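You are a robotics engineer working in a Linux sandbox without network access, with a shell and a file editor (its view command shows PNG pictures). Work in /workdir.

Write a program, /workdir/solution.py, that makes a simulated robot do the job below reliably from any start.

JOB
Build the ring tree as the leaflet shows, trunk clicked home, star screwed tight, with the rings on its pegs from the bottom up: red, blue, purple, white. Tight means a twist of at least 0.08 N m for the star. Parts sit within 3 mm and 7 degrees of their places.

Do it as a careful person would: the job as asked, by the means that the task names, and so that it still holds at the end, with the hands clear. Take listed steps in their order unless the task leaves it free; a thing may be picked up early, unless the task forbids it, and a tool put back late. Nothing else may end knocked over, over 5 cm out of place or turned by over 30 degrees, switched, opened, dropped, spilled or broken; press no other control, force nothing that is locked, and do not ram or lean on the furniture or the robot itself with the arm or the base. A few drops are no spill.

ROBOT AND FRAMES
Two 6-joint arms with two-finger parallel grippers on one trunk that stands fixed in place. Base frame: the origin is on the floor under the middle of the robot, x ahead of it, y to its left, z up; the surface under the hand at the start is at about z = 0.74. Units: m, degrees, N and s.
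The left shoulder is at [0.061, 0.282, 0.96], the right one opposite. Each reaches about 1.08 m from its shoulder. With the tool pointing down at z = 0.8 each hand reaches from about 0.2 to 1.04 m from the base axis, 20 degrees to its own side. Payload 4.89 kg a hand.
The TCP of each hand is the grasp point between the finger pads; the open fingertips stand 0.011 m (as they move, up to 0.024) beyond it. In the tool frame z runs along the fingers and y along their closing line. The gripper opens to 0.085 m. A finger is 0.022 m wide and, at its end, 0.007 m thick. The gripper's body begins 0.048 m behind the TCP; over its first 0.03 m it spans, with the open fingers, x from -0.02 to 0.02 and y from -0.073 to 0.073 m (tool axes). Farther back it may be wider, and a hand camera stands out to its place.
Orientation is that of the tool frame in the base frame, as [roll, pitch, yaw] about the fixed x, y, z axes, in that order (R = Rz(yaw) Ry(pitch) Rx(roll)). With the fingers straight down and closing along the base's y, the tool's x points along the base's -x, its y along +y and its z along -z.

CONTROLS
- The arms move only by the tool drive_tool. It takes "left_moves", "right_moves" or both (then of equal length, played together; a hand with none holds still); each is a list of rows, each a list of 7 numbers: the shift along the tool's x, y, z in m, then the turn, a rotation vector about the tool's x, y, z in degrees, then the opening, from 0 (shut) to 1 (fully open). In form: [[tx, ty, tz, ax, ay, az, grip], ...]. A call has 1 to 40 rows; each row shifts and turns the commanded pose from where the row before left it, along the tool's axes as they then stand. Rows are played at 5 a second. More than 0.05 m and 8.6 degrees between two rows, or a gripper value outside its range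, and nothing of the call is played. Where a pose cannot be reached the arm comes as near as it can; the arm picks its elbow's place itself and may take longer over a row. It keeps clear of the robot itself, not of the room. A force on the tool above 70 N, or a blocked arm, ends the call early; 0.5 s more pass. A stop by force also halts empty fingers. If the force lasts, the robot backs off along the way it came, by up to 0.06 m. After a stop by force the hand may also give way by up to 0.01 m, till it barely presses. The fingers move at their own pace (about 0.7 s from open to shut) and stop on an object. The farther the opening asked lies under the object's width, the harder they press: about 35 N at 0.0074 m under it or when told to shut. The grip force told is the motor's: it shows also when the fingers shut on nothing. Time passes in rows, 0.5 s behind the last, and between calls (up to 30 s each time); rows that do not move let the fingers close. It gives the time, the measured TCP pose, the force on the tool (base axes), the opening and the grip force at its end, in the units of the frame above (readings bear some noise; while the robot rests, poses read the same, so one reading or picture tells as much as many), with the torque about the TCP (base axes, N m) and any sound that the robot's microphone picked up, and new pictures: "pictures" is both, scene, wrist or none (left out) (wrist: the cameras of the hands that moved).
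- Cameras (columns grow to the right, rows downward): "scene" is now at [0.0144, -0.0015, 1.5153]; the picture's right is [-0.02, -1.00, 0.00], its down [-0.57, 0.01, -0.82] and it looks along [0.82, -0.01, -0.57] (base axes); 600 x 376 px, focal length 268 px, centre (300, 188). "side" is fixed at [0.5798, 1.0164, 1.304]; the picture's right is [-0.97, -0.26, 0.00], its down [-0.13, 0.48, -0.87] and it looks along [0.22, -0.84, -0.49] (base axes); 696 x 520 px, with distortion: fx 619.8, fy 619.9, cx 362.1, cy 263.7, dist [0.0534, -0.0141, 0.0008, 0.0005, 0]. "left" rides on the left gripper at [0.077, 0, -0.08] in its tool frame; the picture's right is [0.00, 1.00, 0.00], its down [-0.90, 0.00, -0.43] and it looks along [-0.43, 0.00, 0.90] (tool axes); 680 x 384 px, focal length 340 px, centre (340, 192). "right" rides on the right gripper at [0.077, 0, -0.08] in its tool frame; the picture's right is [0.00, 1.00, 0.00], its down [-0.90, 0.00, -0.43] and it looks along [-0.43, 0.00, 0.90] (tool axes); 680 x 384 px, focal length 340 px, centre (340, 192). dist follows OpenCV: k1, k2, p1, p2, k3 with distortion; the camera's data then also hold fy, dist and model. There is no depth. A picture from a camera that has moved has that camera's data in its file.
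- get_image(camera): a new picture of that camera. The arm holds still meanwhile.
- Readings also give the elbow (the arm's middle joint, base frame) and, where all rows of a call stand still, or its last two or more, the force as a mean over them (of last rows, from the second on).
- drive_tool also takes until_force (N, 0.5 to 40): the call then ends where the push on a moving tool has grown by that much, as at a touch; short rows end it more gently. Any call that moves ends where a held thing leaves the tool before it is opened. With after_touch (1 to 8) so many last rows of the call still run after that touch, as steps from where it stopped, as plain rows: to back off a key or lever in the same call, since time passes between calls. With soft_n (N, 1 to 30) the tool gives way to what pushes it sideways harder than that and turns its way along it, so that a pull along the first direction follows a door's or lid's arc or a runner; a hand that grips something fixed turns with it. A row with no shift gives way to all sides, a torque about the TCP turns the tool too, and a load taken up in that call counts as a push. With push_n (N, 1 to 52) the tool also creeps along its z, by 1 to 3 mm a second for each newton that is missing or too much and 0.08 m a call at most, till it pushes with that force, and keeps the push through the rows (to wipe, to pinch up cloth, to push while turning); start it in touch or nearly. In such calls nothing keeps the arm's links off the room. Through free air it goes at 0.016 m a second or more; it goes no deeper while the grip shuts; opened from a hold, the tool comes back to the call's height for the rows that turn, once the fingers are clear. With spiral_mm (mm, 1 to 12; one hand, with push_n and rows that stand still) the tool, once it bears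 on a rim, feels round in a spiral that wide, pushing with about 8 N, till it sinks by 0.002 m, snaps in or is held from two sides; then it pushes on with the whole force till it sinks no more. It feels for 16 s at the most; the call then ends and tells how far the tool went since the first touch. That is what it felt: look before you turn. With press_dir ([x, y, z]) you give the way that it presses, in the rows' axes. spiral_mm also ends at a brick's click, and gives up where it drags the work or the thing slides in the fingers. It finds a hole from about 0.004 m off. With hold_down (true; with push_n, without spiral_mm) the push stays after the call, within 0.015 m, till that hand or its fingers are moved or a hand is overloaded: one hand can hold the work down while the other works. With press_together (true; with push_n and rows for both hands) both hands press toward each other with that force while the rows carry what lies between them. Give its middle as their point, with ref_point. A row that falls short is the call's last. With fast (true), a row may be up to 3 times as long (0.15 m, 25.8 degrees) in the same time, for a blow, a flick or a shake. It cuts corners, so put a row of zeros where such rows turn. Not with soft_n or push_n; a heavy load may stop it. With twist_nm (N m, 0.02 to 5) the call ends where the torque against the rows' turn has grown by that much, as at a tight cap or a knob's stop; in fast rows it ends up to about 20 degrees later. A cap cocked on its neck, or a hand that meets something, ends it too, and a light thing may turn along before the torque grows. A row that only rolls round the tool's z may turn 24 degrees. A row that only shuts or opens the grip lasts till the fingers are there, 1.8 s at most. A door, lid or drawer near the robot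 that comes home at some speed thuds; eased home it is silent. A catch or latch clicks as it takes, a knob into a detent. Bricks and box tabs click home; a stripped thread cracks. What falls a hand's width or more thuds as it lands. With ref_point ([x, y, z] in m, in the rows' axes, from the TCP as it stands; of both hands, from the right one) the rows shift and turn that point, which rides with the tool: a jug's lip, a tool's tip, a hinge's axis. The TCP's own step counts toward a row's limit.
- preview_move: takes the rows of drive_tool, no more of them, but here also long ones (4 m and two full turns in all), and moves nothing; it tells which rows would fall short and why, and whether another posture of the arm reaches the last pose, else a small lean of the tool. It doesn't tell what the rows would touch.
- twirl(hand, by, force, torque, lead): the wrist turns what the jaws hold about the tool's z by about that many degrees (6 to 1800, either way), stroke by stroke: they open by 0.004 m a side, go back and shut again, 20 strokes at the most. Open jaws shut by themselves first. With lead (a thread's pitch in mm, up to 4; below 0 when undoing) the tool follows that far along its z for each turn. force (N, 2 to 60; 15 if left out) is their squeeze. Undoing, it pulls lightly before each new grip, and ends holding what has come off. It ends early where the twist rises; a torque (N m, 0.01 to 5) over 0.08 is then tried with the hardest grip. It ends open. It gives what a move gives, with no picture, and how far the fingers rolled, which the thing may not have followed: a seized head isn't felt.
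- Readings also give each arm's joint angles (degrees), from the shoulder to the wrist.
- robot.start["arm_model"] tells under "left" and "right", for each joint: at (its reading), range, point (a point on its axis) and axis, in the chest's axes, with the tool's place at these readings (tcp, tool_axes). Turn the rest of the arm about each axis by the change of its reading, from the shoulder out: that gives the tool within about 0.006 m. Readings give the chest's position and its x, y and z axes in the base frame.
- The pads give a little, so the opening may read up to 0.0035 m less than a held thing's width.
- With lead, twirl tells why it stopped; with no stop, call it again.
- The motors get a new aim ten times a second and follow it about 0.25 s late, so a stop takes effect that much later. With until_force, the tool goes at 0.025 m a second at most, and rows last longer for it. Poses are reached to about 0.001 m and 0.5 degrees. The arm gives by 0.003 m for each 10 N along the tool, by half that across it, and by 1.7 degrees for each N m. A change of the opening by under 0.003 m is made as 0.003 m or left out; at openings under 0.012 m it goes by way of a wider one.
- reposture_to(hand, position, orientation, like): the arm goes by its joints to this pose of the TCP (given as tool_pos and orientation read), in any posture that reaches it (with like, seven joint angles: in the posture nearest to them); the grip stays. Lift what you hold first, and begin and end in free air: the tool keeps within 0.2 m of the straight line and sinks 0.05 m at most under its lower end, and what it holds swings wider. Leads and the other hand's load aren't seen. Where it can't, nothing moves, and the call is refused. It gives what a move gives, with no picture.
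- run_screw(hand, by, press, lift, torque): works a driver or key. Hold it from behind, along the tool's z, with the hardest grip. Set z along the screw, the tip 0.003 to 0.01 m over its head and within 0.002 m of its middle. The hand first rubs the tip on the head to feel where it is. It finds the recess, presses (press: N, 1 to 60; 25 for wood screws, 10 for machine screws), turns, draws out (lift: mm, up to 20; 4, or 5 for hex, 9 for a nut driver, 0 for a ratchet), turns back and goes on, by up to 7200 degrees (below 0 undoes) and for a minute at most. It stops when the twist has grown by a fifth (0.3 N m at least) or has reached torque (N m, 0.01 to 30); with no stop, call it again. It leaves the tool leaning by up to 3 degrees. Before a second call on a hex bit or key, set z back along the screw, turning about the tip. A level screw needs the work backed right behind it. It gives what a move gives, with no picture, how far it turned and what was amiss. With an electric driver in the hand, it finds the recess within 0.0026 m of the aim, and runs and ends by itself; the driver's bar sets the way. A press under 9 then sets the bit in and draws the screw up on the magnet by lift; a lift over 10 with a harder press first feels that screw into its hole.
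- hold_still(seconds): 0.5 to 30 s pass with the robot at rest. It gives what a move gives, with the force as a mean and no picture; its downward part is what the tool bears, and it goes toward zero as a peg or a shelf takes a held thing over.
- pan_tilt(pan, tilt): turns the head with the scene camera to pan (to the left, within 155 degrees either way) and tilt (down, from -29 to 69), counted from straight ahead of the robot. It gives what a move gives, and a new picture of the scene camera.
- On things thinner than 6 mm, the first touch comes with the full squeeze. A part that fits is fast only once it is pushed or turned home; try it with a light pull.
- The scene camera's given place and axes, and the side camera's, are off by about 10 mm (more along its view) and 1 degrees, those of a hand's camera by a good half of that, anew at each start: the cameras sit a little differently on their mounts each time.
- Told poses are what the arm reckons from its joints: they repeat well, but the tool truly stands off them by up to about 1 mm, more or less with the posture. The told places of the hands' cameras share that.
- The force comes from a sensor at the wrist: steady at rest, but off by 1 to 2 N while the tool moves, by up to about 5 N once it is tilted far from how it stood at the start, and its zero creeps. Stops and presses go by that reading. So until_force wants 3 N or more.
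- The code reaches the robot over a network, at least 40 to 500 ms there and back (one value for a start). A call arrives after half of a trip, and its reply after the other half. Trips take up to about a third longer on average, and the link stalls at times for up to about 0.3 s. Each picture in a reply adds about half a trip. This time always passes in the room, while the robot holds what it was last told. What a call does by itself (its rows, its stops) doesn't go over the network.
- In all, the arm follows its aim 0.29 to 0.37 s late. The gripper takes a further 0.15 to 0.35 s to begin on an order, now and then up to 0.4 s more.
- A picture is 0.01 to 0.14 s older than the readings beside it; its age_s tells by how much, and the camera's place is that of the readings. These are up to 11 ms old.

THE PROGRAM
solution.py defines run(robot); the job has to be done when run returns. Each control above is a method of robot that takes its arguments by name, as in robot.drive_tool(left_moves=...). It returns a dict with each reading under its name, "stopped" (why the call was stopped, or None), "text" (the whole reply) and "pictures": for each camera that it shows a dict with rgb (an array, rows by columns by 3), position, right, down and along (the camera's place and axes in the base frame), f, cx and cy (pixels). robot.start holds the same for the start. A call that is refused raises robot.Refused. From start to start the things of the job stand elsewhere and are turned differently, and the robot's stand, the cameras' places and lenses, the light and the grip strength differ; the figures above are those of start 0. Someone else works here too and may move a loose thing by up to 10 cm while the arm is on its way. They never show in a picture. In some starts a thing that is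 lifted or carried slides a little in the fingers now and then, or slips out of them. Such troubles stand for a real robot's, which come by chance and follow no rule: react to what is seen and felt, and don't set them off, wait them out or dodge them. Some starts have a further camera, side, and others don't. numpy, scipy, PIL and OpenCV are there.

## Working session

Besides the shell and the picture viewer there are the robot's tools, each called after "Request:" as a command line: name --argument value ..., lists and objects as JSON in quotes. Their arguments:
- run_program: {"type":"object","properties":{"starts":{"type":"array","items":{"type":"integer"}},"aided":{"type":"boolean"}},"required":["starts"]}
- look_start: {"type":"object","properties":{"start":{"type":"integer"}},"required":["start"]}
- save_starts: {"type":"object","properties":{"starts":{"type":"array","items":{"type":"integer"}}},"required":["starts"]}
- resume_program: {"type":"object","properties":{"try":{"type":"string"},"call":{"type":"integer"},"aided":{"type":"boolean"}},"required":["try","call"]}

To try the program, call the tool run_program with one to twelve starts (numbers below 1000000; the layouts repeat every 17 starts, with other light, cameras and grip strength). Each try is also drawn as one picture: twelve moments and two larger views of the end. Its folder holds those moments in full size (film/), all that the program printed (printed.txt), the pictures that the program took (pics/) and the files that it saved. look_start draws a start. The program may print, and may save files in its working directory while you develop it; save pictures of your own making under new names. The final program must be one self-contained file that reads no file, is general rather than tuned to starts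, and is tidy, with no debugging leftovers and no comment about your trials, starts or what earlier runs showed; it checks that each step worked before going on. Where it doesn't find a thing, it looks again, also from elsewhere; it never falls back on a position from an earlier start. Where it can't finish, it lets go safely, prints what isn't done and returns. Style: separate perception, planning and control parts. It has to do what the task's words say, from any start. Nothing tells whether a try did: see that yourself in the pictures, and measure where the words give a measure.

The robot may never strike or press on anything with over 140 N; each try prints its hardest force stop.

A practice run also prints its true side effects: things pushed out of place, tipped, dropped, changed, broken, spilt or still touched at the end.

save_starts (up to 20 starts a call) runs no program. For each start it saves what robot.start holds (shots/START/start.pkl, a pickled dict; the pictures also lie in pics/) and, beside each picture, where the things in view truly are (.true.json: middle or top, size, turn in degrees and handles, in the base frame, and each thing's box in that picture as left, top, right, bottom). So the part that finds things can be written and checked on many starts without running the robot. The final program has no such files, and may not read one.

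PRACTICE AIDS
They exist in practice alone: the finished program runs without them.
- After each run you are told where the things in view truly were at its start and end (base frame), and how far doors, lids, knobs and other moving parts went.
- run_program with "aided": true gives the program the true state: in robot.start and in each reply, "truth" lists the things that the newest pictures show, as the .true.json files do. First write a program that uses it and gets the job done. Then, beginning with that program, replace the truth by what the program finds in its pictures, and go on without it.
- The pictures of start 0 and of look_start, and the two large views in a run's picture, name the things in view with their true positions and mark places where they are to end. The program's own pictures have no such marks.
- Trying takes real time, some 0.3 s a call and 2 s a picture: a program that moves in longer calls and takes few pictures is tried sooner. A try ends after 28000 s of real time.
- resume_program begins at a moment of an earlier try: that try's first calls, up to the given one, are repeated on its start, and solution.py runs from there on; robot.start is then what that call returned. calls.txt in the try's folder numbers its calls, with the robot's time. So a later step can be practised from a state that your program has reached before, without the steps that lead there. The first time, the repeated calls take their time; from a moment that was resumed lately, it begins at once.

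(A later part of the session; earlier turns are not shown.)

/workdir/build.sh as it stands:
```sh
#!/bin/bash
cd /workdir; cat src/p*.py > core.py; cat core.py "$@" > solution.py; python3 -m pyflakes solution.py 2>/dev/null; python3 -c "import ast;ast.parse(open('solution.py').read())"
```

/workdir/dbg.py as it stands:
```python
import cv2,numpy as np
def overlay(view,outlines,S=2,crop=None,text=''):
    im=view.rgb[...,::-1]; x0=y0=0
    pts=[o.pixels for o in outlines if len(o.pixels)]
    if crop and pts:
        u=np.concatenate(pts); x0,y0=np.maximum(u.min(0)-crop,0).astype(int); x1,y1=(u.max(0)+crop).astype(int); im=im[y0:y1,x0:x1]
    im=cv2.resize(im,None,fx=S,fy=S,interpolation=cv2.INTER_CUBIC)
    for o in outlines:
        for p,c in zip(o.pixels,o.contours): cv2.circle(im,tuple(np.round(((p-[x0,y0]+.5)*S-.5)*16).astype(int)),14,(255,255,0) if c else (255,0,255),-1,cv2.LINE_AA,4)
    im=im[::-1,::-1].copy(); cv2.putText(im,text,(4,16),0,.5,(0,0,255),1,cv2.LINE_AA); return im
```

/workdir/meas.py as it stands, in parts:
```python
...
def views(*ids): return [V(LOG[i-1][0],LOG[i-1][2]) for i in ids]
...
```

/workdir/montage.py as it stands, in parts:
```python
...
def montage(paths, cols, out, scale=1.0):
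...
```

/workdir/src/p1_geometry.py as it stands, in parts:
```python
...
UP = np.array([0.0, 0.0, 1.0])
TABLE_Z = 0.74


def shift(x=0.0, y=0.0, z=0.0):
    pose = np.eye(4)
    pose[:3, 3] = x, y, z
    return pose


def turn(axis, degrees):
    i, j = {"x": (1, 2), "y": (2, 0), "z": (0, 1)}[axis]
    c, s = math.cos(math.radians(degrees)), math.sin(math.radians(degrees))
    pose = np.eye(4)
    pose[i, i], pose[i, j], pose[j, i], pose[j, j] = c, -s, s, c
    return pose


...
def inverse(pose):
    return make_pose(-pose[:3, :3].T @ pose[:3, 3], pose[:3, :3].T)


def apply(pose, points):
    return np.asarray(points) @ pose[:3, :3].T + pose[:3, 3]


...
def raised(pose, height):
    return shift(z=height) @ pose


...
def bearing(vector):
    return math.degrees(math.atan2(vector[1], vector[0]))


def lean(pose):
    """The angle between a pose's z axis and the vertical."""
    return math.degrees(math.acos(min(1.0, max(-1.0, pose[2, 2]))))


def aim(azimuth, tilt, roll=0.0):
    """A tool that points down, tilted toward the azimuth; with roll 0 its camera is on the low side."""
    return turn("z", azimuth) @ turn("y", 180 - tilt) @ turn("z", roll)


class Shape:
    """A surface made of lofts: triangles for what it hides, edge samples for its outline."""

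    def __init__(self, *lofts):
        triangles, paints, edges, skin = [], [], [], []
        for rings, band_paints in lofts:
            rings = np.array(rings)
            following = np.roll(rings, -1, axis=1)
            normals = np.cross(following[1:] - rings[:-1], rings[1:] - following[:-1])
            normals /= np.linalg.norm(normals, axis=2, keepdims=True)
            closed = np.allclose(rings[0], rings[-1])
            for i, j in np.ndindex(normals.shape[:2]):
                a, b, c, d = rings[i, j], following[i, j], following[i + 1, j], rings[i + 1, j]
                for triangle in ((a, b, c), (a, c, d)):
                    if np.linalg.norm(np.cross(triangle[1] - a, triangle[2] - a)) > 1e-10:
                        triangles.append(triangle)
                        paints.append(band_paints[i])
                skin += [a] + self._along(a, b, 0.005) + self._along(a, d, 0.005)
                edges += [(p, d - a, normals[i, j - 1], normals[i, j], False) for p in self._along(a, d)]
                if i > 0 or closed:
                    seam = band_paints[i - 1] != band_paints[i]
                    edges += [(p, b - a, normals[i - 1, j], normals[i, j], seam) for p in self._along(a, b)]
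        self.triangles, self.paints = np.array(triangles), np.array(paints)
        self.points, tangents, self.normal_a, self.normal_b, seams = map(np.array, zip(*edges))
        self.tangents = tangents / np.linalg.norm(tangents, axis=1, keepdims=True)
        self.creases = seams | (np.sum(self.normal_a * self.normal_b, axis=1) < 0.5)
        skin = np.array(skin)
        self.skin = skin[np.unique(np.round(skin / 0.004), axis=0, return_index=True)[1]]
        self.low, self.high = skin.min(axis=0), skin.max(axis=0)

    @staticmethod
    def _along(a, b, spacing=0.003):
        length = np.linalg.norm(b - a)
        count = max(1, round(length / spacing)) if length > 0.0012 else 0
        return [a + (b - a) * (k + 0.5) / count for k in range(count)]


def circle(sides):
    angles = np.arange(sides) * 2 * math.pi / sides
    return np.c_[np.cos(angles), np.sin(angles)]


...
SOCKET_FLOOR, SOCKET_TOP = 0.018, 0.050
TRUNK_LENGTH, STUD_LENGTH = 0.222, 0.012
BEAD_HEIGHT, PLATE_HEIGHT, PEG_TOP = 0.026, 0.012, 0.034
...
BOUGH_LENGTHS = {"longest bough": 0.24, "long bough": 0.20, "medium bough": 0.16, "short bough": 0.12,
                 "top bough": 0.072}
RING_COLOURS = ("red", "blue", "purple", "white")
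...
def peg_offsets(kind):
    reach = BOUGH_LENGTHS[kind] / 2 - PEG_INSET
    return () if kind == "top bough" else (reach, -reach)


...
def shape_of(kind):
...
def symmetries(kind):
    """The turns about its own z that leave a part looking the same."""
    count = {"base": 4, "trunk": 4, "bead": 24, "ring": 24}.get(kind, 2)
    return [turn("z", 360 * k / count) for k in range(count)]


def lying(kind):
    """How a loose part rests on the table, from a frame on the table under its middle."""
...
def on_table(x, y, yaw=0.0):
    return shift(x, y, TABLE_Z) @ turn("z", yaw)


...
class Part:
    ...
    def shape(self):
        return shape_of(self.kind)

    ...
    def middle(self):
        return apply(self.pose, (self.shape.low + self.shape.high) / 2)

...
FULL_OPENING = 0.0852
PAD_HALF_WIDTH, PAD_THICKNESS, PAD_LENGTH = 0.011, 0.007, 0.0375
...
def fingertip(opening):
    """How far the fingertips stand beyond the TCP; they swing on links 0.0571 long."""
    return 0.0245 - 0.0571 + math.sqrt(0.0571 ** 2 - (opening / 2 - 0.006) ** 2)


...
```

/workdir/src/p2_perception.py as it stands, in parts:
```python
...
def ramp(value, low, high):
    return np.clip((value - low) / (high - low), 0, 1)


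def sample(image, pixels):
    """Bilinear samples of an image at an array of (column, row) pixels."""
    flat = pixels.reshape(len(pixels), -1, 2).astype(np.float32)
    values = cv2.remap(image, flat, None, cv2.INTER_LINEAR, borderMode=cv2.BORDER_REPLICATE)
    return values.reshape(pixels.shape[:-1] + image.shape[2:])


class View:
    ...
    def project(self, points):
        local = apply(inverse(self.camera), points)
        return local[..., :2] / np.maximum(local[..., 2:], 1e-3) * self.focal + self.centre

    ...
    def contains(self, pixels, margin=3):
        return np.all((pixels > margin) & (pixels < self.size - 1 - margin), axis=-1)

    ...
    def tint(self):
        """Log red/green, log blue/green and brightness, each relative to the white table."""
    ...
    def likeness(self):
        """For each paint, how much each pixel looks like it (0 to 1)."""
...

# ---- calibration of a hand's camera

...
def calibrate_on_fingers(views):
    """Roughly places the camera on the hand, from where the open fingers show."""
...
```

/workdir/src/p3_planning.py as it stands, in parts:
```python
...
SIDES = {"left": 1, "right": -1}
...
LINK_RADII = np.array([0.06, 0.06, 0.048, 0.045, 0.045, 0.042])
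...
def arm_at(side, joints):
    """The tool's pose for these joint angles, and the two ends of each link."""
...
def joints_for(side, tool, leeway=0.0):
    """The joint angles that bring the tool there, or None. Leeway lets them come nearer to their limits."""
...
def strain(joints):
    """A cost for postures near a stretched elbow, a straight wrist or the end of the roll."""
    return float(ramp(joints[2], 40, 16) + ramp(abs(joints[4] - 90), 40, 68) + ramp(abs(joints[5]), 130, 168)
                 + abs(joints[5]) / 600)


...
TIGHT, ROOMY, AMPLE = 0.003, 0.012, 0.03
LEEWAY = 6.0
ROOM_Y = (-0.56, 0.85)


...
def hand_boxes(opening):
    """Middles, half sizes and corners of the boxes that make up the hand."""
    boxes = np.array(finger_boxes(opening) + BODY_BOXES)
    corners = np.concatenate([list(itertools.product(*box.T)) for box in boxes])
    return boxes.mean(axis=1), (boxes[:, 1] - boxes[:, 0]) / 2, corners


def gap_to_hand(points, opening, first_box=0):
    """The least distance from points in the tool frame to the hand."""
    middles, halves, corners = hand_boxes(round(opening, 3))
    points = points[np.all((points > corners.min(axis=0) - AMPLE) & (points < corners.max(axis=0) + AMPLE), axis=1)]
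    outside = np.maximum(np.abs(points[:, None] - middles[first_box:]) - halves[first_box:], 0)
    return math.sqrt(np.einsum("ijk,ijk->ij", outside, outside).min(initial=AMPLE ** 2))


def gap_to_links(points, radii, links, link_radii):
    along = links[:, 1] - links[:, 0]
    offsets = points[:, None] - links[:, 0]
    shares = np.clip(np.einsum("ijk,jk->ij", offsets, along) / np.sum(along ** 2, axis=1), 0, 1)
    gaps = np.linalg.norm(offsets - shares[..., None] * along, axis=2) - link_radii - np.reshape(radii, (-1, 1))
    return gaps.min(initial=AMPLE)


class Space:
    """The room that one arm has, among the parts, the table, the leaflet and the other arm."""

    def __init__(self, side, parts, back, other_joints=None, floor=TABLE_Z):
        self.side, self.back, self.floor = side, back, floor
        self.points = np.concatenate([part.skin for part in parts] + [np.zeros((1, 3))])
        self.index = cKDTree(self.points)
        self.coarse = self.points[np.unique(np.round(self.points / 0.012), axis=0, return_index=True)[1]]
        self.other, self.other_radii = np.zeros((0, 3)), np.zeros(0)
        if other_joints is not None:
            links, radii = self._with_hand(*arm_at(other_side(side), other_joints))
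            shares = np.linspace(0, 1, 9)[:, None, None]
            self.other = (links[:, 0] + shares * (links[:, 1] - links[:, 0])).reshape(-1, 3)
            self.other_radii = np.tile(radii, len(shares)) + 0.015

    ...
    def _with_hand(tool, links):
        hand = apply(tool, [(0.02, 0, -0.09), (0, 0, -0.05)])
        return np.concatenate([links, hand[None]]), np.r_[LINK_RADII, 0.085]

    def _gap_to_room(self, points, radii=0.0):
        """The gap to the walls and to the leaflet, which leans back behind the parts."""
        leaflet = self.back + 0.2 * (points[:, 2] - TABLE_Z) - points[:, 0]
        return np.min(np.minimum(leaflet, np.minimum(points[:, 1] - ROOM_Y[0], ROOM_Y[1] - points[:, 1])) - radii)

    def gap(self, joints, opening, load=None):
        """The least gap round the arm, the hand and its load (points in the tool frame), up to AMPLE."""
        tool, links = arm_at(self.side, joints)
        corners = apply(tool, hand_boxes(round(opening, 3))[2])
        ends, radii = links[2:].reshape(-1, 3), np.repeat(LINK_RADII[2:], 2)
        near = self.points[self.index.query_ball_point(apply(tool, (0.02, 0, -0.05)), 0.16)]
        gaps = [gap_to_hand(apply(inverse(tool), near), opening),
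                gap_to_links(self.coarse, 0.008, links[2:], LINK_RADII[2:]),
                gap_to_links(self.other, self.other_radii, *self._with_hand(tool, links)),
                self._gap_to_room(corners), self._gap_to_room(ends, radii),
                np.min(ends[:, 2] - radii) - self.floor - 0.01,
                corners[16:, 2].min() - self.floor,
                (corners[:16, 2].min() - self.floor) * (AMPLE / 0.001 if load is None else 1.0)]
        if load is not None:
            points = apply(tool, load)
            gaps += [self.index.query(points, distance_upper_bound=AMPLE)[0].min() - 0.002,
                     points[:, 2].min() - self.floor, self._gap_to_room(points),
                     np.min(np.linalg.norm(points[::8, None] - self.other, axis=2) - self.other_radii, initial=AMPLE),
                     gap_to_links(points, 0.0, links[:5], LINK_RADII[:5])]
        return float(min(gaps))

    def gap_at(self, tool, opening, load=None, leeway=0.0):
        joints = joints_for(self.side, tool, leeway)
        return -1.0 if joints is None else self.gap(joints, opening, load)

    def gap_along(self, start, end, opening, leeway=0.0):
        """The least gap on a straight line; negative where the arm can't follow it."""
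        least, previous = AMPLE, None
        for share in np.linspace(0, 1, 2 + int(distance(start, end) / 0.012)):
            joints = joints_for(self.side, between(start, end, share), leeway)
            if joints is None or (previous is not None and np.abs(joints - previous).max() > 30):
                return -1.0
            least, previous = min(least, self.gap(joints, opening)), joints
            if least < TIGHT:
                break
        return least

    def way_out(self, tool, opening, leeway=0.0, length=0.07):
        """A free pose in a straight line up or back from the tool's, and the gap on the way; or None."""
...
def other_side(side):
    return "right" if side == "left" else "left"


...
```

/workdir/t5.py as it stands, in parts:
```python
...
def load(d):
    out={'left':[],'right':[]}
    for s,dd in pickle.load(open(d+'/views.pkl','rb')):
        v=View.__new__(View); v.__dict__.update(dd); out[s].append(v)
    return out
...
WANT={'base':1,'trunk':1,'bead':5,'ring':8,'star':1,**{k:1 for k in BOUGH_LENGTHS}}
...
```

View /workdir/v/a.png

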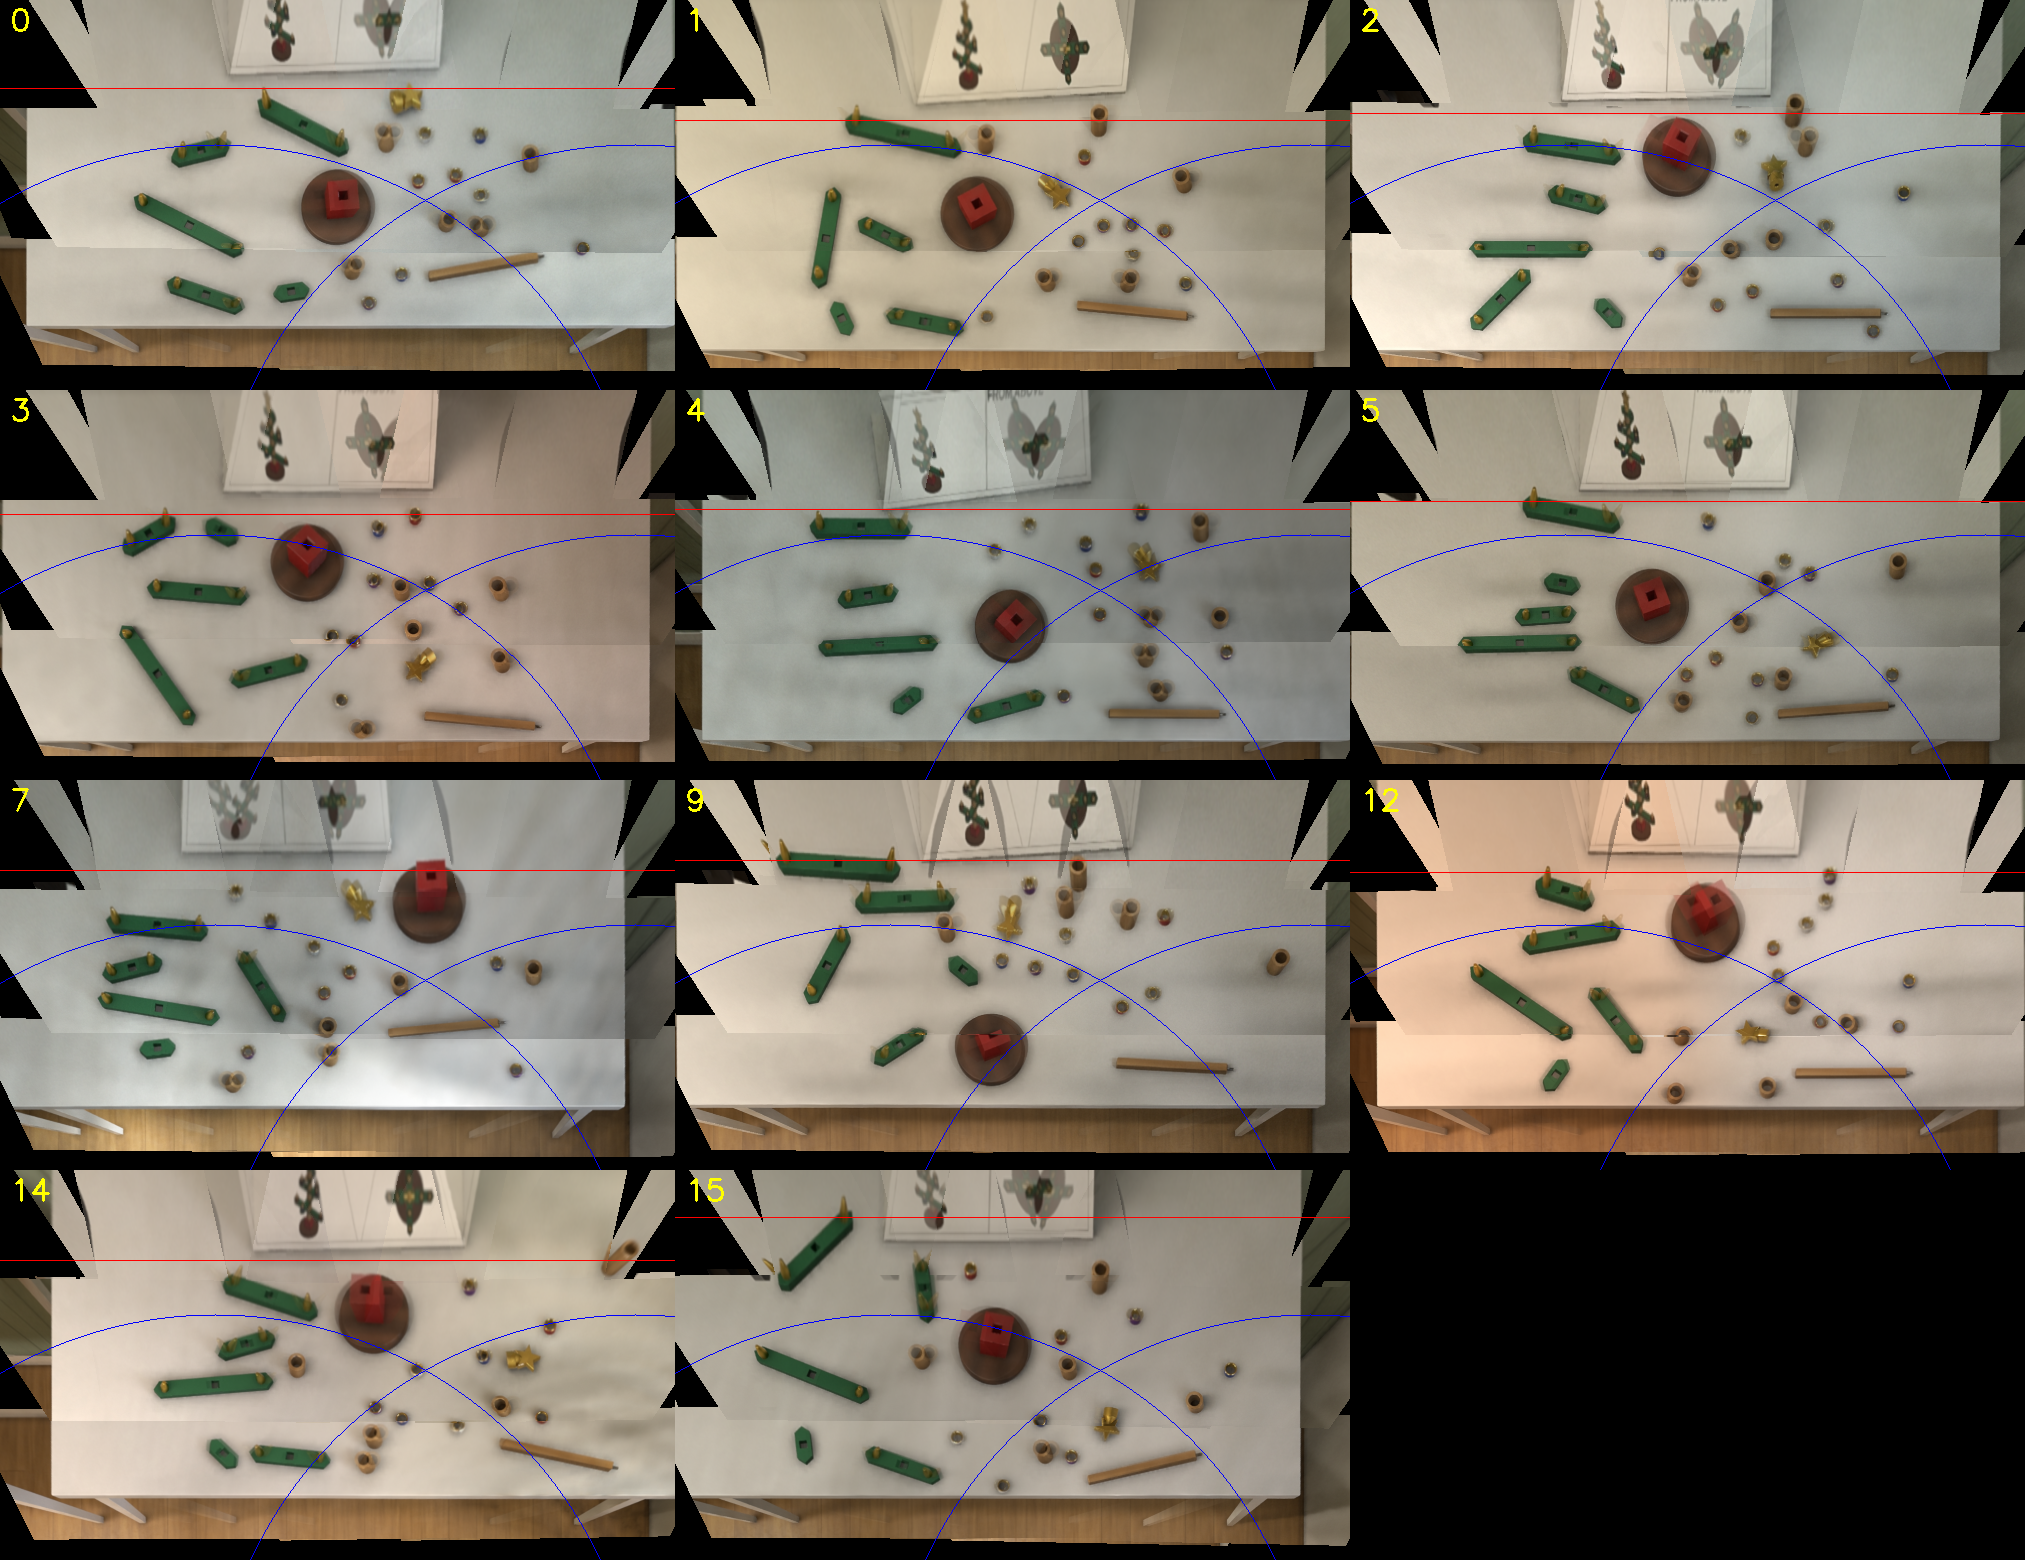

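```bash
cd /workdir; python3 - <<'E'
s=open('src/p2_perception.py').read()
s=s.replace('''# ---- calibration of a hand''','''def find_leaflet(views, parts):
    """The frame at the middle of the leaflet's lower edge: the nearest long dark line behind the parts."""
    step = 0.003
    xs = np.arange(np.median([part.middle[0] for part in parts]), 1.25, step)
    ys = np.arange(*ROOM_Y, 3 * step)
    grid = np.dstack([*np.meshgrid(xs, ys, indexing="ij"), np.full((len(xs), len(ys)), TABLE_Z)])
    lines = np.zeros(grid.shape[:2], np.float32)
    for view in views:
        light, pixels = np.ascontiguousarray(view.tint[..., 2]), view.project(grid)
        grooves = cv2.morphologyEx(light, cv2.MORPH_BLACKHAT, np.ones((7, 1)))
        pale = cv2.erode(light, np.ones((9, 9))) > 0.35
        lines = np.maximum(lines, ramp(sample(grooves * pale, pixels), 0.04, 0.1) * view.contains(pixels))
    lines = cv2.dilate(lines, np.ones((2, 1)))
    along = np.arange(-round(LEAFLET_WIDTH / 6 / step), round(LEAFLET_WIDTH / 6 / step) + 1)
    options = []
    for yaw in range(-20, 21):
        kernel = np.zeros((2 * len(along) + 1, len(along)), np.float32)
        kernel[len(along) - np.round(3 * along * math.tan(math.radians(yaw))).astype(int), along - along[0]] = 1
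        scores = cv2.filter2D(lines, -1, kernel / len(along), borderType=cv2.BORDER_CONSTANT)
        options += [(xs[i] - 0.1 * scores[i, j], xs[i], ys[j], yaw) for i, j in np.argwhere(scores > 0.75)]
    return on_table(*min(options)[1:]) if options else None


# ---- calibration of a hand''')
open('src/p2_perception.py','w').write(s)
s=open('src/p1_geometry.py').read()
s=s.replace("TABLE_Z = 0.74\n","TABLE_Z = 0.74\nROOM_Y = (-0.56, 0.85)\nLEAFLET_WIDTH = 0.42\n")
s=s.replace('''                skin += [a] + self._along(a, b, 0.005) + self._along(a, d, 0.005)
''','''                for near, far in zip(self._across(a, d, b, c), self._across(b, c, a, d)):
                    skin += list(self._across(near, far, near, far))
''')
s=s.replace('''    @staticmethod
    def _along(a, b, spacing=0.003):
        length = np.linalg.norm(b - a)
        count = max(1, round(length / spacing)) if length > 0.0012 else 0
        return [a + (b - a) * (k + 0.5) / count for k in range(count)]
''','''    @staticmethod
    def _along(a, b):
        length = np.linalg.norm(b - a)
        count = max(1, round(length / 0.003)) if length > 0.0012 else 0
        return [a + (b - a) * (k + 0.5) / count for k in range(count)]

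    @staticmethod
    def _across(a, b, c, d):
        """Points from a to b, as many as the longer of the edges ab and cd needs."""
        return np.linspace(a, b, 1 + math.ceil(max(np.linalg.norm(b - a), np.linalg.norm(d - c)) / 0.005))
''')
open('src/p1_geometry.py','w').write(s)
s=open('src/p3_planning.py').read()
s=s.replace("ROOM_Y = (-0.56, 0.85)\n","")
open('src/p3_planning.py','w').write(s)
E
./build.sh; cat > t8.py <<'E'
from t5 import *
out=[]
for d in sorted(glob.glob('runs/00[56]_start*'),key=lambda d:int(d.split('start')[1])):
    k=int(d.split('start')[1]); V=load(d)
    for vs in V.values(): calibrate_on_fingers(vs)
    parts=[Part(a,b) for a,b,c in pickle.load(open(f'v/layout{k}.pkl','rb'))]; views=V['left']+V['right']
    t=time.time(); L=find_leaflet(views,parts)
    if L is None: print(k,None); continue
    best=[]
    for ln in range(0,35,2):
        Y,Z=np.meshgrid(np.arange(-.2,.2,.002),np.arange(0.01,.12,.002)); P=apply(L@turn('y',ln),np.dstack([Y*0,Y,Z]))
        ims=[]
        for v in (views[2],views[5]):
            u=v.project(P); ims.append((sample(np.ascontiguousarray(v.likeness['brown']),u),v.contains(u)&~((u[...,1]>250)&(np.abs(np.abs(u[...,0]-340)-200)<85))))
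        m=ims[0][1]&ims[1][1]; a,b=ims[0][0][m],ims[1][0][m]; best.append((np.corrcoef(a,b)[0,1] if m.sum()>100 else 0,ln))
    print(k,L[:2,3],round(bearing(L[:3,0])),round(time.time()-t,1),np.round(max(best),2))
    pickle.dump(L,open(f'v/leaflet{k}.pkl','wb'))
    v=views[2]; im=v.rgb[...,::-1].copy()
    for p in v.project(apply(L,[(0,y,0) for y in np.linspace(-.21,.21,15)])): cv2.circle(im,tuple(p.round().astype(int)),2,(0,0,255),-1)
    out.append(im[::-1,::-1][:200])
montage(out,3,'v/a.png',.8)
print({k:len(shape_of(k).skin) for k in WANT})
E
python3 t8.py 2>&1 | grep -v -i warn
```

```text
0 [1.0535 0.187 ] 2 0.4 [ 0.91 26.  ]
1 [1.0033 0.16  ] 3 0.1 [ 0.51 26.  ]
2 [1.0004 0.214 ] 1 0.1 [ 0.73 20.  ]
3 [0.994 0.196] 0 0.1 [ 0.71 20.  ]
4 [0.9856 0.232 ] 8 0.1 [ 0.74 24.  ]
5 [0.9982 0.178 ] 0 0.1 [ 0.56 24.  ]
7 [1.0532 0.277 ] 0 0.1 [ 0.86 30.  ]
9 [1.0486 0.142 ] 4 0.1 [ 0.19 22.  ]
12 [1.0477 0.169 ] -1 0.1 [ 0.67 30.  ]
14 [1.0392 0.133 ] 1 0.1 [ 0.17 28.  ]
15 [1.0548 0.223 ] 0 0.2 [ 0.75 22.  ]
{'base': 2426, 'trunk': 563, 'bead': 392, 'ring': 84, 'star': 316, 'longest bough': 1272, 'long bough': 1088, 'medium bough': 894, 'short bough': 702, 'top bough': 352}
```

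View /workdir/v/a.png

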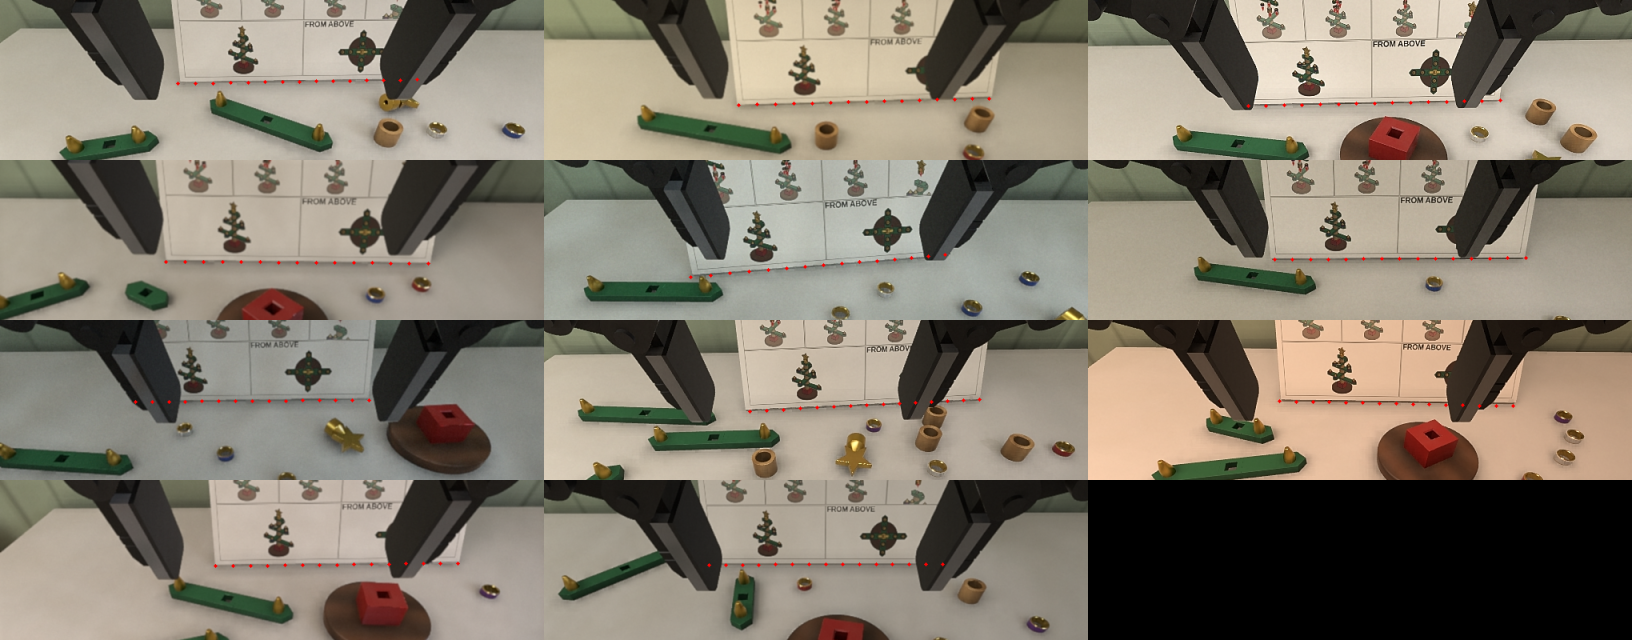

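```bash
cd /workdir; python3 - <<'E'
s=open('src/p3_planning.py').read()
a=s.index('    def __init__(self, side, parts, back,'); b=s.index('        self.index = cKDTree')
s=s[:a]+'''    def __init__(self, side, points, leaflet, other_joints=None, floor=TABLE_Z):
        self.side, self.floor = side, floor
        self.to_leaflet = inverse(leaflet @ turn("y", LEAFLET_LEAN))
        self.points = np.concatenate([points, np.zeros((1, 3))])
'''+s[b:]
s=s.replace('''        self.coarse = self.points[np.unique(np.round(self.points / 0.012), axis=0, return_index=True)[1]]
''','''        self.coarse = thinned(self.points, 0.012)
''')
a=s.index('    def _gap_to_room'); b=s.index('    def gap_at(')
s=s[:a]+'''    def _gap_to_room(self, points, radii=0.0):
        """The gap to the walls and to the leaflet, which leans back behind the parts."""
        local = apply(self.to_leaflet, points)
        leaflet = np.maximum(-local[:, 0], np.abs(local[:, 1]) - LEAFLET_WIDTH / 2 - 0.025) - 0.004
        return np.min(np.minimum(leaflet, np.minimum(points[:, 1] - ROOM_Y[0], ROOM_Y[1] - points[:, 1])) - radii)

    def gap(self, joints, opening, load=None, low=False):
        """The least gap round the arm, the hand and its load (points in the tool frame), up to AMPLE.

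        With low, the fingers may come down to the table.
        """
        tool, links = arm_at(self.side, joints)
        corners = apply(tool, hand_boxes(round(opening, 3))[2])
        ends, radii = links[2:].reshape(-1, 3), np.repeat(LINK_RADII[2:], 2)
        near = self.points[self.index.query_ball_point(apply(tool, (0.02, 0, -0.05)), 0.15)]
        gaps = [gap_to_hand(apply(inverse(tool), near), opening),
                gap_to_links(self.coarse, 0.006, links[2:], LINK_RADII[2:]),
                gap_to_links(self.other, self.other_radii, *self._with_hand(tool, links)),
                self._gap_to_room(corners), self._gap_to_room(ends, radii),
                np.min(ends[:, 2] - radii) - self.floor - 0.01,
                corners[8 * FINGER_BOXES:, 2].min() - self.floor - 0.003,
                AMPLE if low and corners[:, 2].min() > self.floor + 0.0005 else corners[:, 2].min() - self.floor]
        if load is not None:
            points = apply(tool, load)
            gaps += [self.index.query(points, distance_upper_bound=AMPLE + 0.002)[0].min() - 0.002,
                     points[:, 2].min() - self.floor, self._gap_to_room(points),
                     np.min(np.linalg.norm(points[::8, None] - self.other, axis=2) - self.other_radii, initial=AMPLE),
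                     gap_to_links(points, 0.0, links[:5], LINK_RADII[:5])]
        return float(min(gaps))

'''+s[b:]
s=s.replace("min(least, self.gap(joints, opening)), joints","min(least, self.gap(joints, opening, low=True)), joints")
s=s.replace("LEEWAY = 6.0\n","LEEWAY = 6.0\nFINGER_BOXES = 4\n")
open('src/p3_planning.py','w').write(s)
s=open('src/p1_geometry.py').read()
s=s.replace("LEAFLET_WIDTH = 0.42\n","LEAFLET_WIDTH, LEAFLET_LEAN = 0.42, 20.0\n")
s=s.replace('''        self.skin = skin[np.unique(np.round(skin / 0.004), axis=0, return_index=True)[1]]
''','''        self.skin = thinned(skin, 0.004)
''')
s=s.replace('''class Shape:''','''def thinned(points, spacing):
    """One of the points for each cell of a grid."""
    cells = np.round(points / spacing).astype(np.int64) @ (1 << 40, 1 << 20, 1)
    return points[np.unique(cells, return_index=True)[1]]


class Shape:''')
open('src/p1_geometry.py','w').write(s)
E
cat > src/p4_grasps.py <<'E'


# ---- grasps

@dataclass(eq=False)
class Grasp:
    pose: np.ndarray
    width: float
    cost: float
    opening: float


def pinch(width, bottom, top, tilt, roll=0, cost=0.0, frame=np.eye(4)):
    """A grasp on a frame's z axis between two heights, with the tool tilted toward its x."""
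    tool, tip = aim(0, tilt, roll), fingertip(width)
    pad = apply(tool, [(x, 0, tip - back) for x in np.linspace(-PAD_HALF_WIDTH, PAD_HALF_WIDTH, 12)
                       for back in np.linspace(0, PAD_LENGTH, 20)])
    height = bottom - pad[:, 2].min()
    pose = frame @ shift(-pad[pad[:, 2] + height <= top, 0].mean(), 0, height) @ tool
    return Grasp(pose, width, cost + abs(tilt) / 60 + roll / 900, min(FULL_OPENING, width + 0.018))


def bough_grasps(kind):
    """Across the plate, or else by a peg to draw a far bough nearer."""
    options = [pinch(0.03, 0.002, PLATE_HEIGHT, tilt, roll, offset / 0.07, shift(-offset))
               for offset in (0, 0.012, 0.025, 0.04, 0.055) if offset < BOUGH_LENGTHS[kind] / 2 - 0.02
               for tilt, roll in ((0, 0), (15, 0), (28, 0), (40, 0), (0, 180), (20, 180), (40, 180))]
    return options + [pinch(0.0164, 0.013, 0.02, 40, roll, 4.0, shift(x) @ turn("z", azimuth))
                      for x in peg_offsets(kind)[:1] for azimuth in range(0, 360, 20) for roll in (0, 180)]


def trunk_grasps():
    """Across the trunk, with the tool square to it or pointing toward its foot."""
    return [pinch(0.014, 0.002, 0.014, tilt, roll, abs(along - 0.11) / 0.1 - tilt / 45 + 1,
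                  inverse(lying("trunk")) @ shift(along - TRUNK_LENGTH / 2) @ turn("z", 180))
            for along in (0.11, 0.14, 0.17, 0.195) for tilt in (0, 22, 45) for roll in (0, 180)]


def star_grasps():
    """By its sides, to stand it up; and by its faces, from above, to screw it on."""
    sideways = [pinch(0.031, 0.002, 0.014, tilt, roll, 0.5, shift(0, 0.002) @ turn("z", -90))
                for tilt in (45, 52) for roll in (0, 180)]
    return sideways + [pinch(0.0088, 0.031, 0.06, 0)]


@lru_cache(maxsize=None)
def grasps_of(kind):
    """The ways to hold a part, with the tool's pose in the part's frame; the easiest first."""
    if kind == "base":
        options = [pinch(0.048, 0.023, SOCKET_TOP, tilt, roll) for tilt in (0, 20, 35, 48) for roll in (0, 180)]
    elif kind == "bead":
        options = [pinch(0.032, 0.006, BEAD_HEIGHT, tilt, roll) for tilt in (0, 22, 40, 47) for roll in (0, 180)]
    elif kind == "ring":
        options = [pinch(0.0232, 0.002, 0.0095, tilt, roll) for tilt in (0, 15, 28, 42) for roll in (0, 180)]
    else:
        options = {"trunk": trunk_grasps, "star": star_grasps}.get(kind, lambda: bough_grasps(kind))()
    skin = shape_of(kind).skin
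    return sorted((grasp for grasp in options
                   if gap_to_hand(apply(inverse(grasp.pose), skin), grasp.opening, FINGER_BOXES) > 0.005),
                  key=lambda grasp: grasp.cost)


# ---- moving a part to a seat

HOVER, STAGING = 0.012, 0.05


@dataclass(eq=False)
class Seat:
    """Where a part is to go: onto a host, which it first meets at the height entry, or onto the table."""
    pose: np.ndarray
    turns: list
    entry: float = 0.0
    host: Part = None


@dataclass(eq=False)
class Plan:
    side: str
    part: Part
    grasp: Grasp
    twin: np.ndarray
    approach: np.ndarray
    seat: Seat
    placed: np.ndarray
    cost: float


def crowding(gap):
    return 1.5 * float(ramp(gap, 0.008, TIGHT))


def best_option(options, rate):
    """The cheapest of (cost, option), once rate has added its cost to each; rate gives None for a bad one."""
    best = None
    for cost, option in sorted(options, key=lambda entry: entry[0]):
        if best and best[0] <= cost:
            break
        rated = rate(option)
        if rated and (best is None or cost + rated[0] < best[0]):
            best = (cost + rated[0], option, *rated[1:])
    return best


def plan_pick(space, part, grasp):
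    """The best way to close this grasp on a part: (cost, its twin turn, the pose to approach from), or None."""
    postures = [(joints_for(space.side, part.pose @ twin @ grasp.pose), twin) for twin in symmetries(part.kind)]

    def rate(twin):
        tool = part.pose @ twin @ grasp.pose
        way = tool[2, 2] < 0 and space.way_out(tool, grasp.opening)
        return way and (crowding(way[1]), way[0])

    return best_option([(strain(joints), twin) for joints, twin in postures if joints is not None], rate)


def plan_place(space, seat, grasp):
    """The best way to lower a part held with this grasp onto its seat: (cost, the part's pose there), or None."""
    options = []
    for placed in (seat.pose @ turned for turned in seat.turns):
        ends = [joints_for(space.side, raised(placed @ grasp.pose, height)) for height in (0, seat.entry + STAGING)]
        if all(joints is not None for joints in ends):
            options.append((max(map(strain, ends)), placed))

    def rate(placed):
        tool = placed @ grasp.pose
        gap = space.gap_along(tool, raised(tool, seat.entry + STAGING), grasp.opening)
        return gap >= TIGHT and space.way_out(tool, grasp.opening) and (crowding(gap),)

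    return best_option(options, rate)


class Planner:
    """Plans for a given scene: the parts, the leaflet and the table's free area."""

    def __init__(self, parts, leaflet, area):
        self.parts, self.leaflet, self.area = parts, leaflet, area

    def space(self, side, without=None, seat=None, other_joints=None):
        """The room for an arm, leaving out a part that it holds and what lies right under its seat."""
        points = np.concatenate([part.skin for part in self.parts if part is not without])
        if seat is not None:
            local = apply(inverse(seat.pose), points)
            points = points[(local[:, 2] > 0.001) | (np.linalg.norm(local[:, :2], axis=1) > 0.035)]
        return Space(side, points, self.leaflet, parked(other_side(side)) if other_joints is None else other_joints)

    def picks(self, part, grasps=None):
        """Every way to pick a part up, as (cost, (side, grasp, twin, approach))."""
        for side in SIDES:
            space = self.space(side)
            for grasp in grasps or grasps_of(part.kind):
                pick = plan_pick(space, part, grasp)
                if pick:
                    yield grasp.cost + pick[0], (side, grasp, *pick[1:])

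    def direct(self, part, seat, picks):
        """The best plan that takes a part to its seat with one of these picks, or None."""
        spaces = {side: self.space(side, part, seat) for side in {pick[0] for _, pick in picks}}
        best = best_option(picks, lambda pick: plan_place(spaces[pick[0]], seat, pick[1]))
        return best and Plan(best[1][0], part, *best[1][1:], seat, best[2], best[0])

    def free_spots(self, part, margin):
        """Places on the table with that much room round their middle, and how much more there is."""
        others = np.concatenate([other.skin[:, :2] for other in self.parts if other is not part])
        low, high = self.area.min_bound, self.area.max_bound
        spots = np.mgrid[low[0]:high[0]:0.015, low[1]:high[1]:0.015].reshape(2, -1).T
        inside = -(spots @ self.area.equations[:, :2].T + self.area.equations[:, 2]).max(axis=1)
        room = np.minimum(cKDTree(others).query(spots)[0], inside + 0.02) - margin
        return spots[room > 0], room[room > 0]

    def changed(self, part, pose):
        """This scene with a part moved, and the part as it then is."""
        moved = Part(part.kind, pose, colour=part.colour)
        return Planner([moved if other is part else other for other in self.parts], self.leaflet, self.area), moved


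def parked(side):
    return joints_for(side, shift(0.40, 0.40 * SIDES[side], 1.10) @ aim(0, 0))


def seat_for(kind, host, level=0):
    """A part's seat on the base, on the trunk at a level, or on a bough's peg (level 0 or 1)."""
    if kind == "trunk":
        return Seat(host.pose @ shift(z=SOCKET_FLOOR), symmetries(kind), SOCKET_TOP - SOCKET_FLOOR, host)
    if kind == "ring":
        peg = shift(peg_offsets(host.kind)[level], 0, PLATE_HEIGHT)
        return Seat(host.pose @ peg, symmetries(kind), PEG_TOP - PLATE_HEIGHT, host)
    height = SOCKET_TOP - SOCKET_FLOOR + level * (BEAD_HEIGHT + PLATE_HEIGHT) + BEAD_HEIGHT * (kind in BOUGH_LENGTHS)
    pose = host.pose @ shift(z=height) @ turn("z", 90 * level)
    return Seat(pose, symmetries("bead" if kind == "star" else kind), TRUNK_LENGTH + STUD_LENGTH - height, host)
E
./build.sh; cat > t9.py <<'E'
from t5 import *
for k in WANT: print(k,len(grasps_of(k)),[(round(180-lean(g.pose)),round(g.pose[0,3],3).item()) for g in grasps_of(k)][:26] if k in('longest bough','short bough','top bough','star') else '')
def scene(k):
    parts=[Part(a,b,colour=c) for a,b,c in pickle.load(open(f'v/layout{k}.pkl','rb'))]
    for p in parts: p.pose[2,3]=(on_table(0,0)@lying(p.kind))[2,3]
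    return Planner(parts,pickle.load(open(f'v/leaflet{k}.pkl','rb')),ConvexHull(np.concatenate([p.skin[:,:2] for p in parts])))
def steps():
    yield 'trunk','',0
    for level,b in enumerate(BOUGH_LENGTHS):
        yield 'bead','',level
        yield b,'',level
        if level<4:
            yield 'ring',RING_COLOURS[level],0
            yield 'ring',RING_COLOURS[level],1
if __name__=='__main__':
  for k in map(int,sys.argv[1:]):
    P=scene(k); t=time.time(); done=[p for p in P.parts if p.kind=='base']; host={'trunk':done[0]}; line=[]
    for kind,col,level in steps():
        seat=seat_for(kind,host.get(kind,host.get('bead')),level); best=None
        cands=[p for p in P.parts if p.kind==kind and p.colour==col and p not in done]
        for p in cands:
            pk=list(P.picks(p)); pl=P.direct(p,seat,pk)
            if pl and (best is None or pl.cost<best.cost): best=pl
        p=best.part if best else cands[0]
        canplace=''.join(s[0] for s in SIDES if any(plan_place(P.space(s,p,seat),seat,g) for g in grasps_of(kind))) if not best else ''
        line.append(f"{kind[:5]}:"+(f"{best.side[0]}{round(180-lean(best.placed@best.grasp.pose))}/{best.cost:.1f}" if best else f"NONE(pick {''.join({x[1][0][0] for x in P.picks(p)})} place {canplace})"))
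        p.pose=seat.pose.copy(); done.append(p)
        if kind=='trunk': host['bead']=p
        if kind in BOUGH_LENGTHS: host['ring']=p
    print(k,round(time.time()-t),' '.join(line))
E
python3 t9.py 0 1 2 3 4 5 7 9 12 14 15
```

```text
base 8 
trunk 24 
bead 8 
ring 8 
star 5 [(0, 0.0), (45, -0.0), (52, -0.0), (45, -0.0), (52, -0.0)]
longest bough 71 [(0, -0.0), (0, -0.012), (0, -0.0), (15, -0.004), (0, -0.025), (0, -0.012), (15, -0.016), (28, -0.006), (20, -0.005), (0, -0.025), (0, -0.04), (15, -0.029), (28, -0.018), (40, -0.008), (20, -0.017), (0, -0.04), (0, -0.055), (15, -0.044), (28, -0.031), (40, -0.02), (40, -0.008), (20, -0.03), (0, -0.055), (40, -0.033), (15, -0.059), (40, -0.02)]
long bough 71 
medium bough 71 
short bough 57 [(0, -0.0), (0, -0.012), (0, -0.0), (15, -0.004), (0, -0.025), (0, -0.012), (15, -0.016), (28, -0.006), (20, -0.005), (0, -0.025), (15, -0.029), (28, -0.018), (40, -0.008), (20, -0.017), (28, -0.031), (40, -0.02), (40, -0.008), (20, -0.03), (40, -0.033), (40, -0.02), (40, -0.033), (40, 0.03), (40, 0.03), (40, 0.032), (40, 0.034), (40, 0.037)]
top bough 14 [(0, -0.0), (0, -0.012), (0, -0.0), (15, -0.004), (0, -0.012), (15, -0.016), (28, -0.006), (20, -0.005), (28, -0.018), (40, -0.008), (20, -0.017), (40, -0.02), (40, -0.008), (40, -0.02)]
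0 15 trunk:l45/1.2 bead:l40/0.7 longe:l40/0.8 ring:l28/0.6 ring:r0/0.1 bead:r40/0.7 long :NONE(pick l place lr) ring:l0/0.1 ring:r15/0.3 bead:l40/0.7 mediu:l0/0.7 ring:l0/0.0 ring:l42/0.9 bead:r40/0.7 short:l0/0.3 ring:l15/0.4 ring:r42/1.4 bead:r40/0.7 top b:l0/0.2
1 15 trunk:r68/1.2 bead:l40/0.7 longe:l15/1.6 ring:l0/0.0 ring:r15/0.3 bead:l40/0.7 long :l40/0.8 ring:l0/0.0 ring:l0/0.0 bead:l40/0.7 mediu:r40/0.7 ring:l0/0.0 ring:l0/0.0 bead:r40/0.7 short:l0/0.2 ring:l0/0.1 ring:l0/0.1 bead:NONE(pick  place lr) top b:l0/0.1
2 11 trunk:r45/1.1 bead:l40/0.7 longe:l40/1.0 ring:l15/0.3 ring:l0/0.0 bead:l40/0.7 long :l40/1.0 ring:l0/0.0 ring:NONE(pick rl place l) bead:l40/0.7 mediu:l40/1.0 ring:l15/0.3 ring:l15/0.3 bead:l40/0.7 short:l15/0.4 ring:l15/0.3 ring:r42/1.8 bead:l47/0.9 top b:l40/0.9
3 11 trunk:r45/1.0 bead:l40/0.7 longe:l40/0.8 ring:l0/0.3 ring:r28/0.5 bead:l40/0.7 long :l40/0.9 ring:l0/0.0 ring:l42/0.8 bead:l40/0.7 mediu:l0/0.8 ring:l0/0.0 ring:l0/0.3 bead:l40/0.7 short:l0/0.4 ring:l15/0.3 ring:l0/0.1 bead:l0/0.3 top b:l0/0.4
4 11 trunk:l45/1.6 bead:r40/0.7 longe:l40/0.9 ring:l15/0.3 ring:r0/0.2 bead:r40/0.7 long :l28/1.2 ring:r15/0.3 ring:r28/0.5 bead:l40/0.7 mediu:r15/0.7 ring:l0/0.1 ring:l15/0.3 bead:r40/0.7 short:l0/0.2 ring:l15/0.4 ring:l15/0.4 bead:r40/0.8 top b:l0/0.2
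5 11 trunk:l68/1.2 bead:r40/0.7 longe:l28/1.1 ring:l0/0.0 ring:l0/0.2 bead:r40/0.7 long :l15/2.1 ring:l0/0.1 ring:r42/1.0 bead:r40/0.7 mediu:r40/0.7 ring:l0/0.0 ring:l15/0.3 bead:r40/0.7 short:l0/0.2 ring:l0/0.1 ring:l15/0.4 bead:l0/0.1 top b:l0/0.2
7 9 trunk:l68/1.2 bead:r40/0.7 longe:l40/1.3 ring:NONE(pick rl place ) ring:l15/0.3 bead:r40/0.7 long :NONE(pick l place lr) ring:l28/0.5 ring:r28/0.5 bead:r40/0.7 mediu:l40/1.2 ring:r28/0.5 ring:NONE(pick rl place ) bead:r40/0.7 short:NONE(pick l place lr) ring:r42/1.3 ring:l42/0.8 bead:l40/1.0 top b:l40/1.3
9 12 trunk:l45/0.9 bead:r40/0.7 longe:NONE(pick  place lr) ring:l0/0.0 ring:r15/0.3 bead:r40/0.7 long :l40/1.3 ring:l15/0.4 ring:l15/0.5 bead:r40/0.7 mediu:l0/0.7 ring:l0/0.0 ring:l15/0.6 bead:l40/0.7 short:l0/0.2 ring:l0/0.2 ring:l15/0.4 bead:l0/0.1 top b:l0/0.1
12 12 trunk:r45/1.0 bead:l40/0.7 longe:l40/0.8 ring:l28/0.6 ring:l15/0.3 bead:l40/0.7 long :l40/0.9 ring:l0/0.0 ring:r42/0.7 bead:l40/0.7 mediu:l28/0.8 ring:l15/0.3 ring:NONE(pick r place l) bead:l40/0.7 short:l28/0.7 ring:l28/0.6 ring:l42/2.4 bead:l22/0.4 top b:l28/0.6
14 12 trunk:r90/2.7 bead:l40/0.7 longe:NONE(pick l place lr) ring:l15/0.3 ring:r28/0.5 bead:l40/0.7 long :NONE(pick l place lr) ring:l0/0.0 ring:NONE(pick rl place ) bead:l40/0.7 mediu:NONE(pick rl place lr) ring:r28/0.5 ring:NONE(pick r place l) bead:l40/0.7 short:l28/0.6 ring:l28/0.5 ring:l15/0.3 bead:r47/0.8 top b:NONE(pick rl place )
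15 10 trunk:l45/1.0 bead:l40/0.7 longe:l40/1.1 ring:l28/0.5 ring:r28/0.8 bead:l40/0.7 long :l40/1.3 ring:l0/0.0 ring:NONE(pick rl place l) bead:l40/0.7 mediu:l0/1.0 ring:l0/0.1 ring:l28/0.6 bead:l40/0.7 short:l0/0.3 ring:l15/0.3 ring:l0/0.0 bead:r47/1.2 top b:l0/0.4
```

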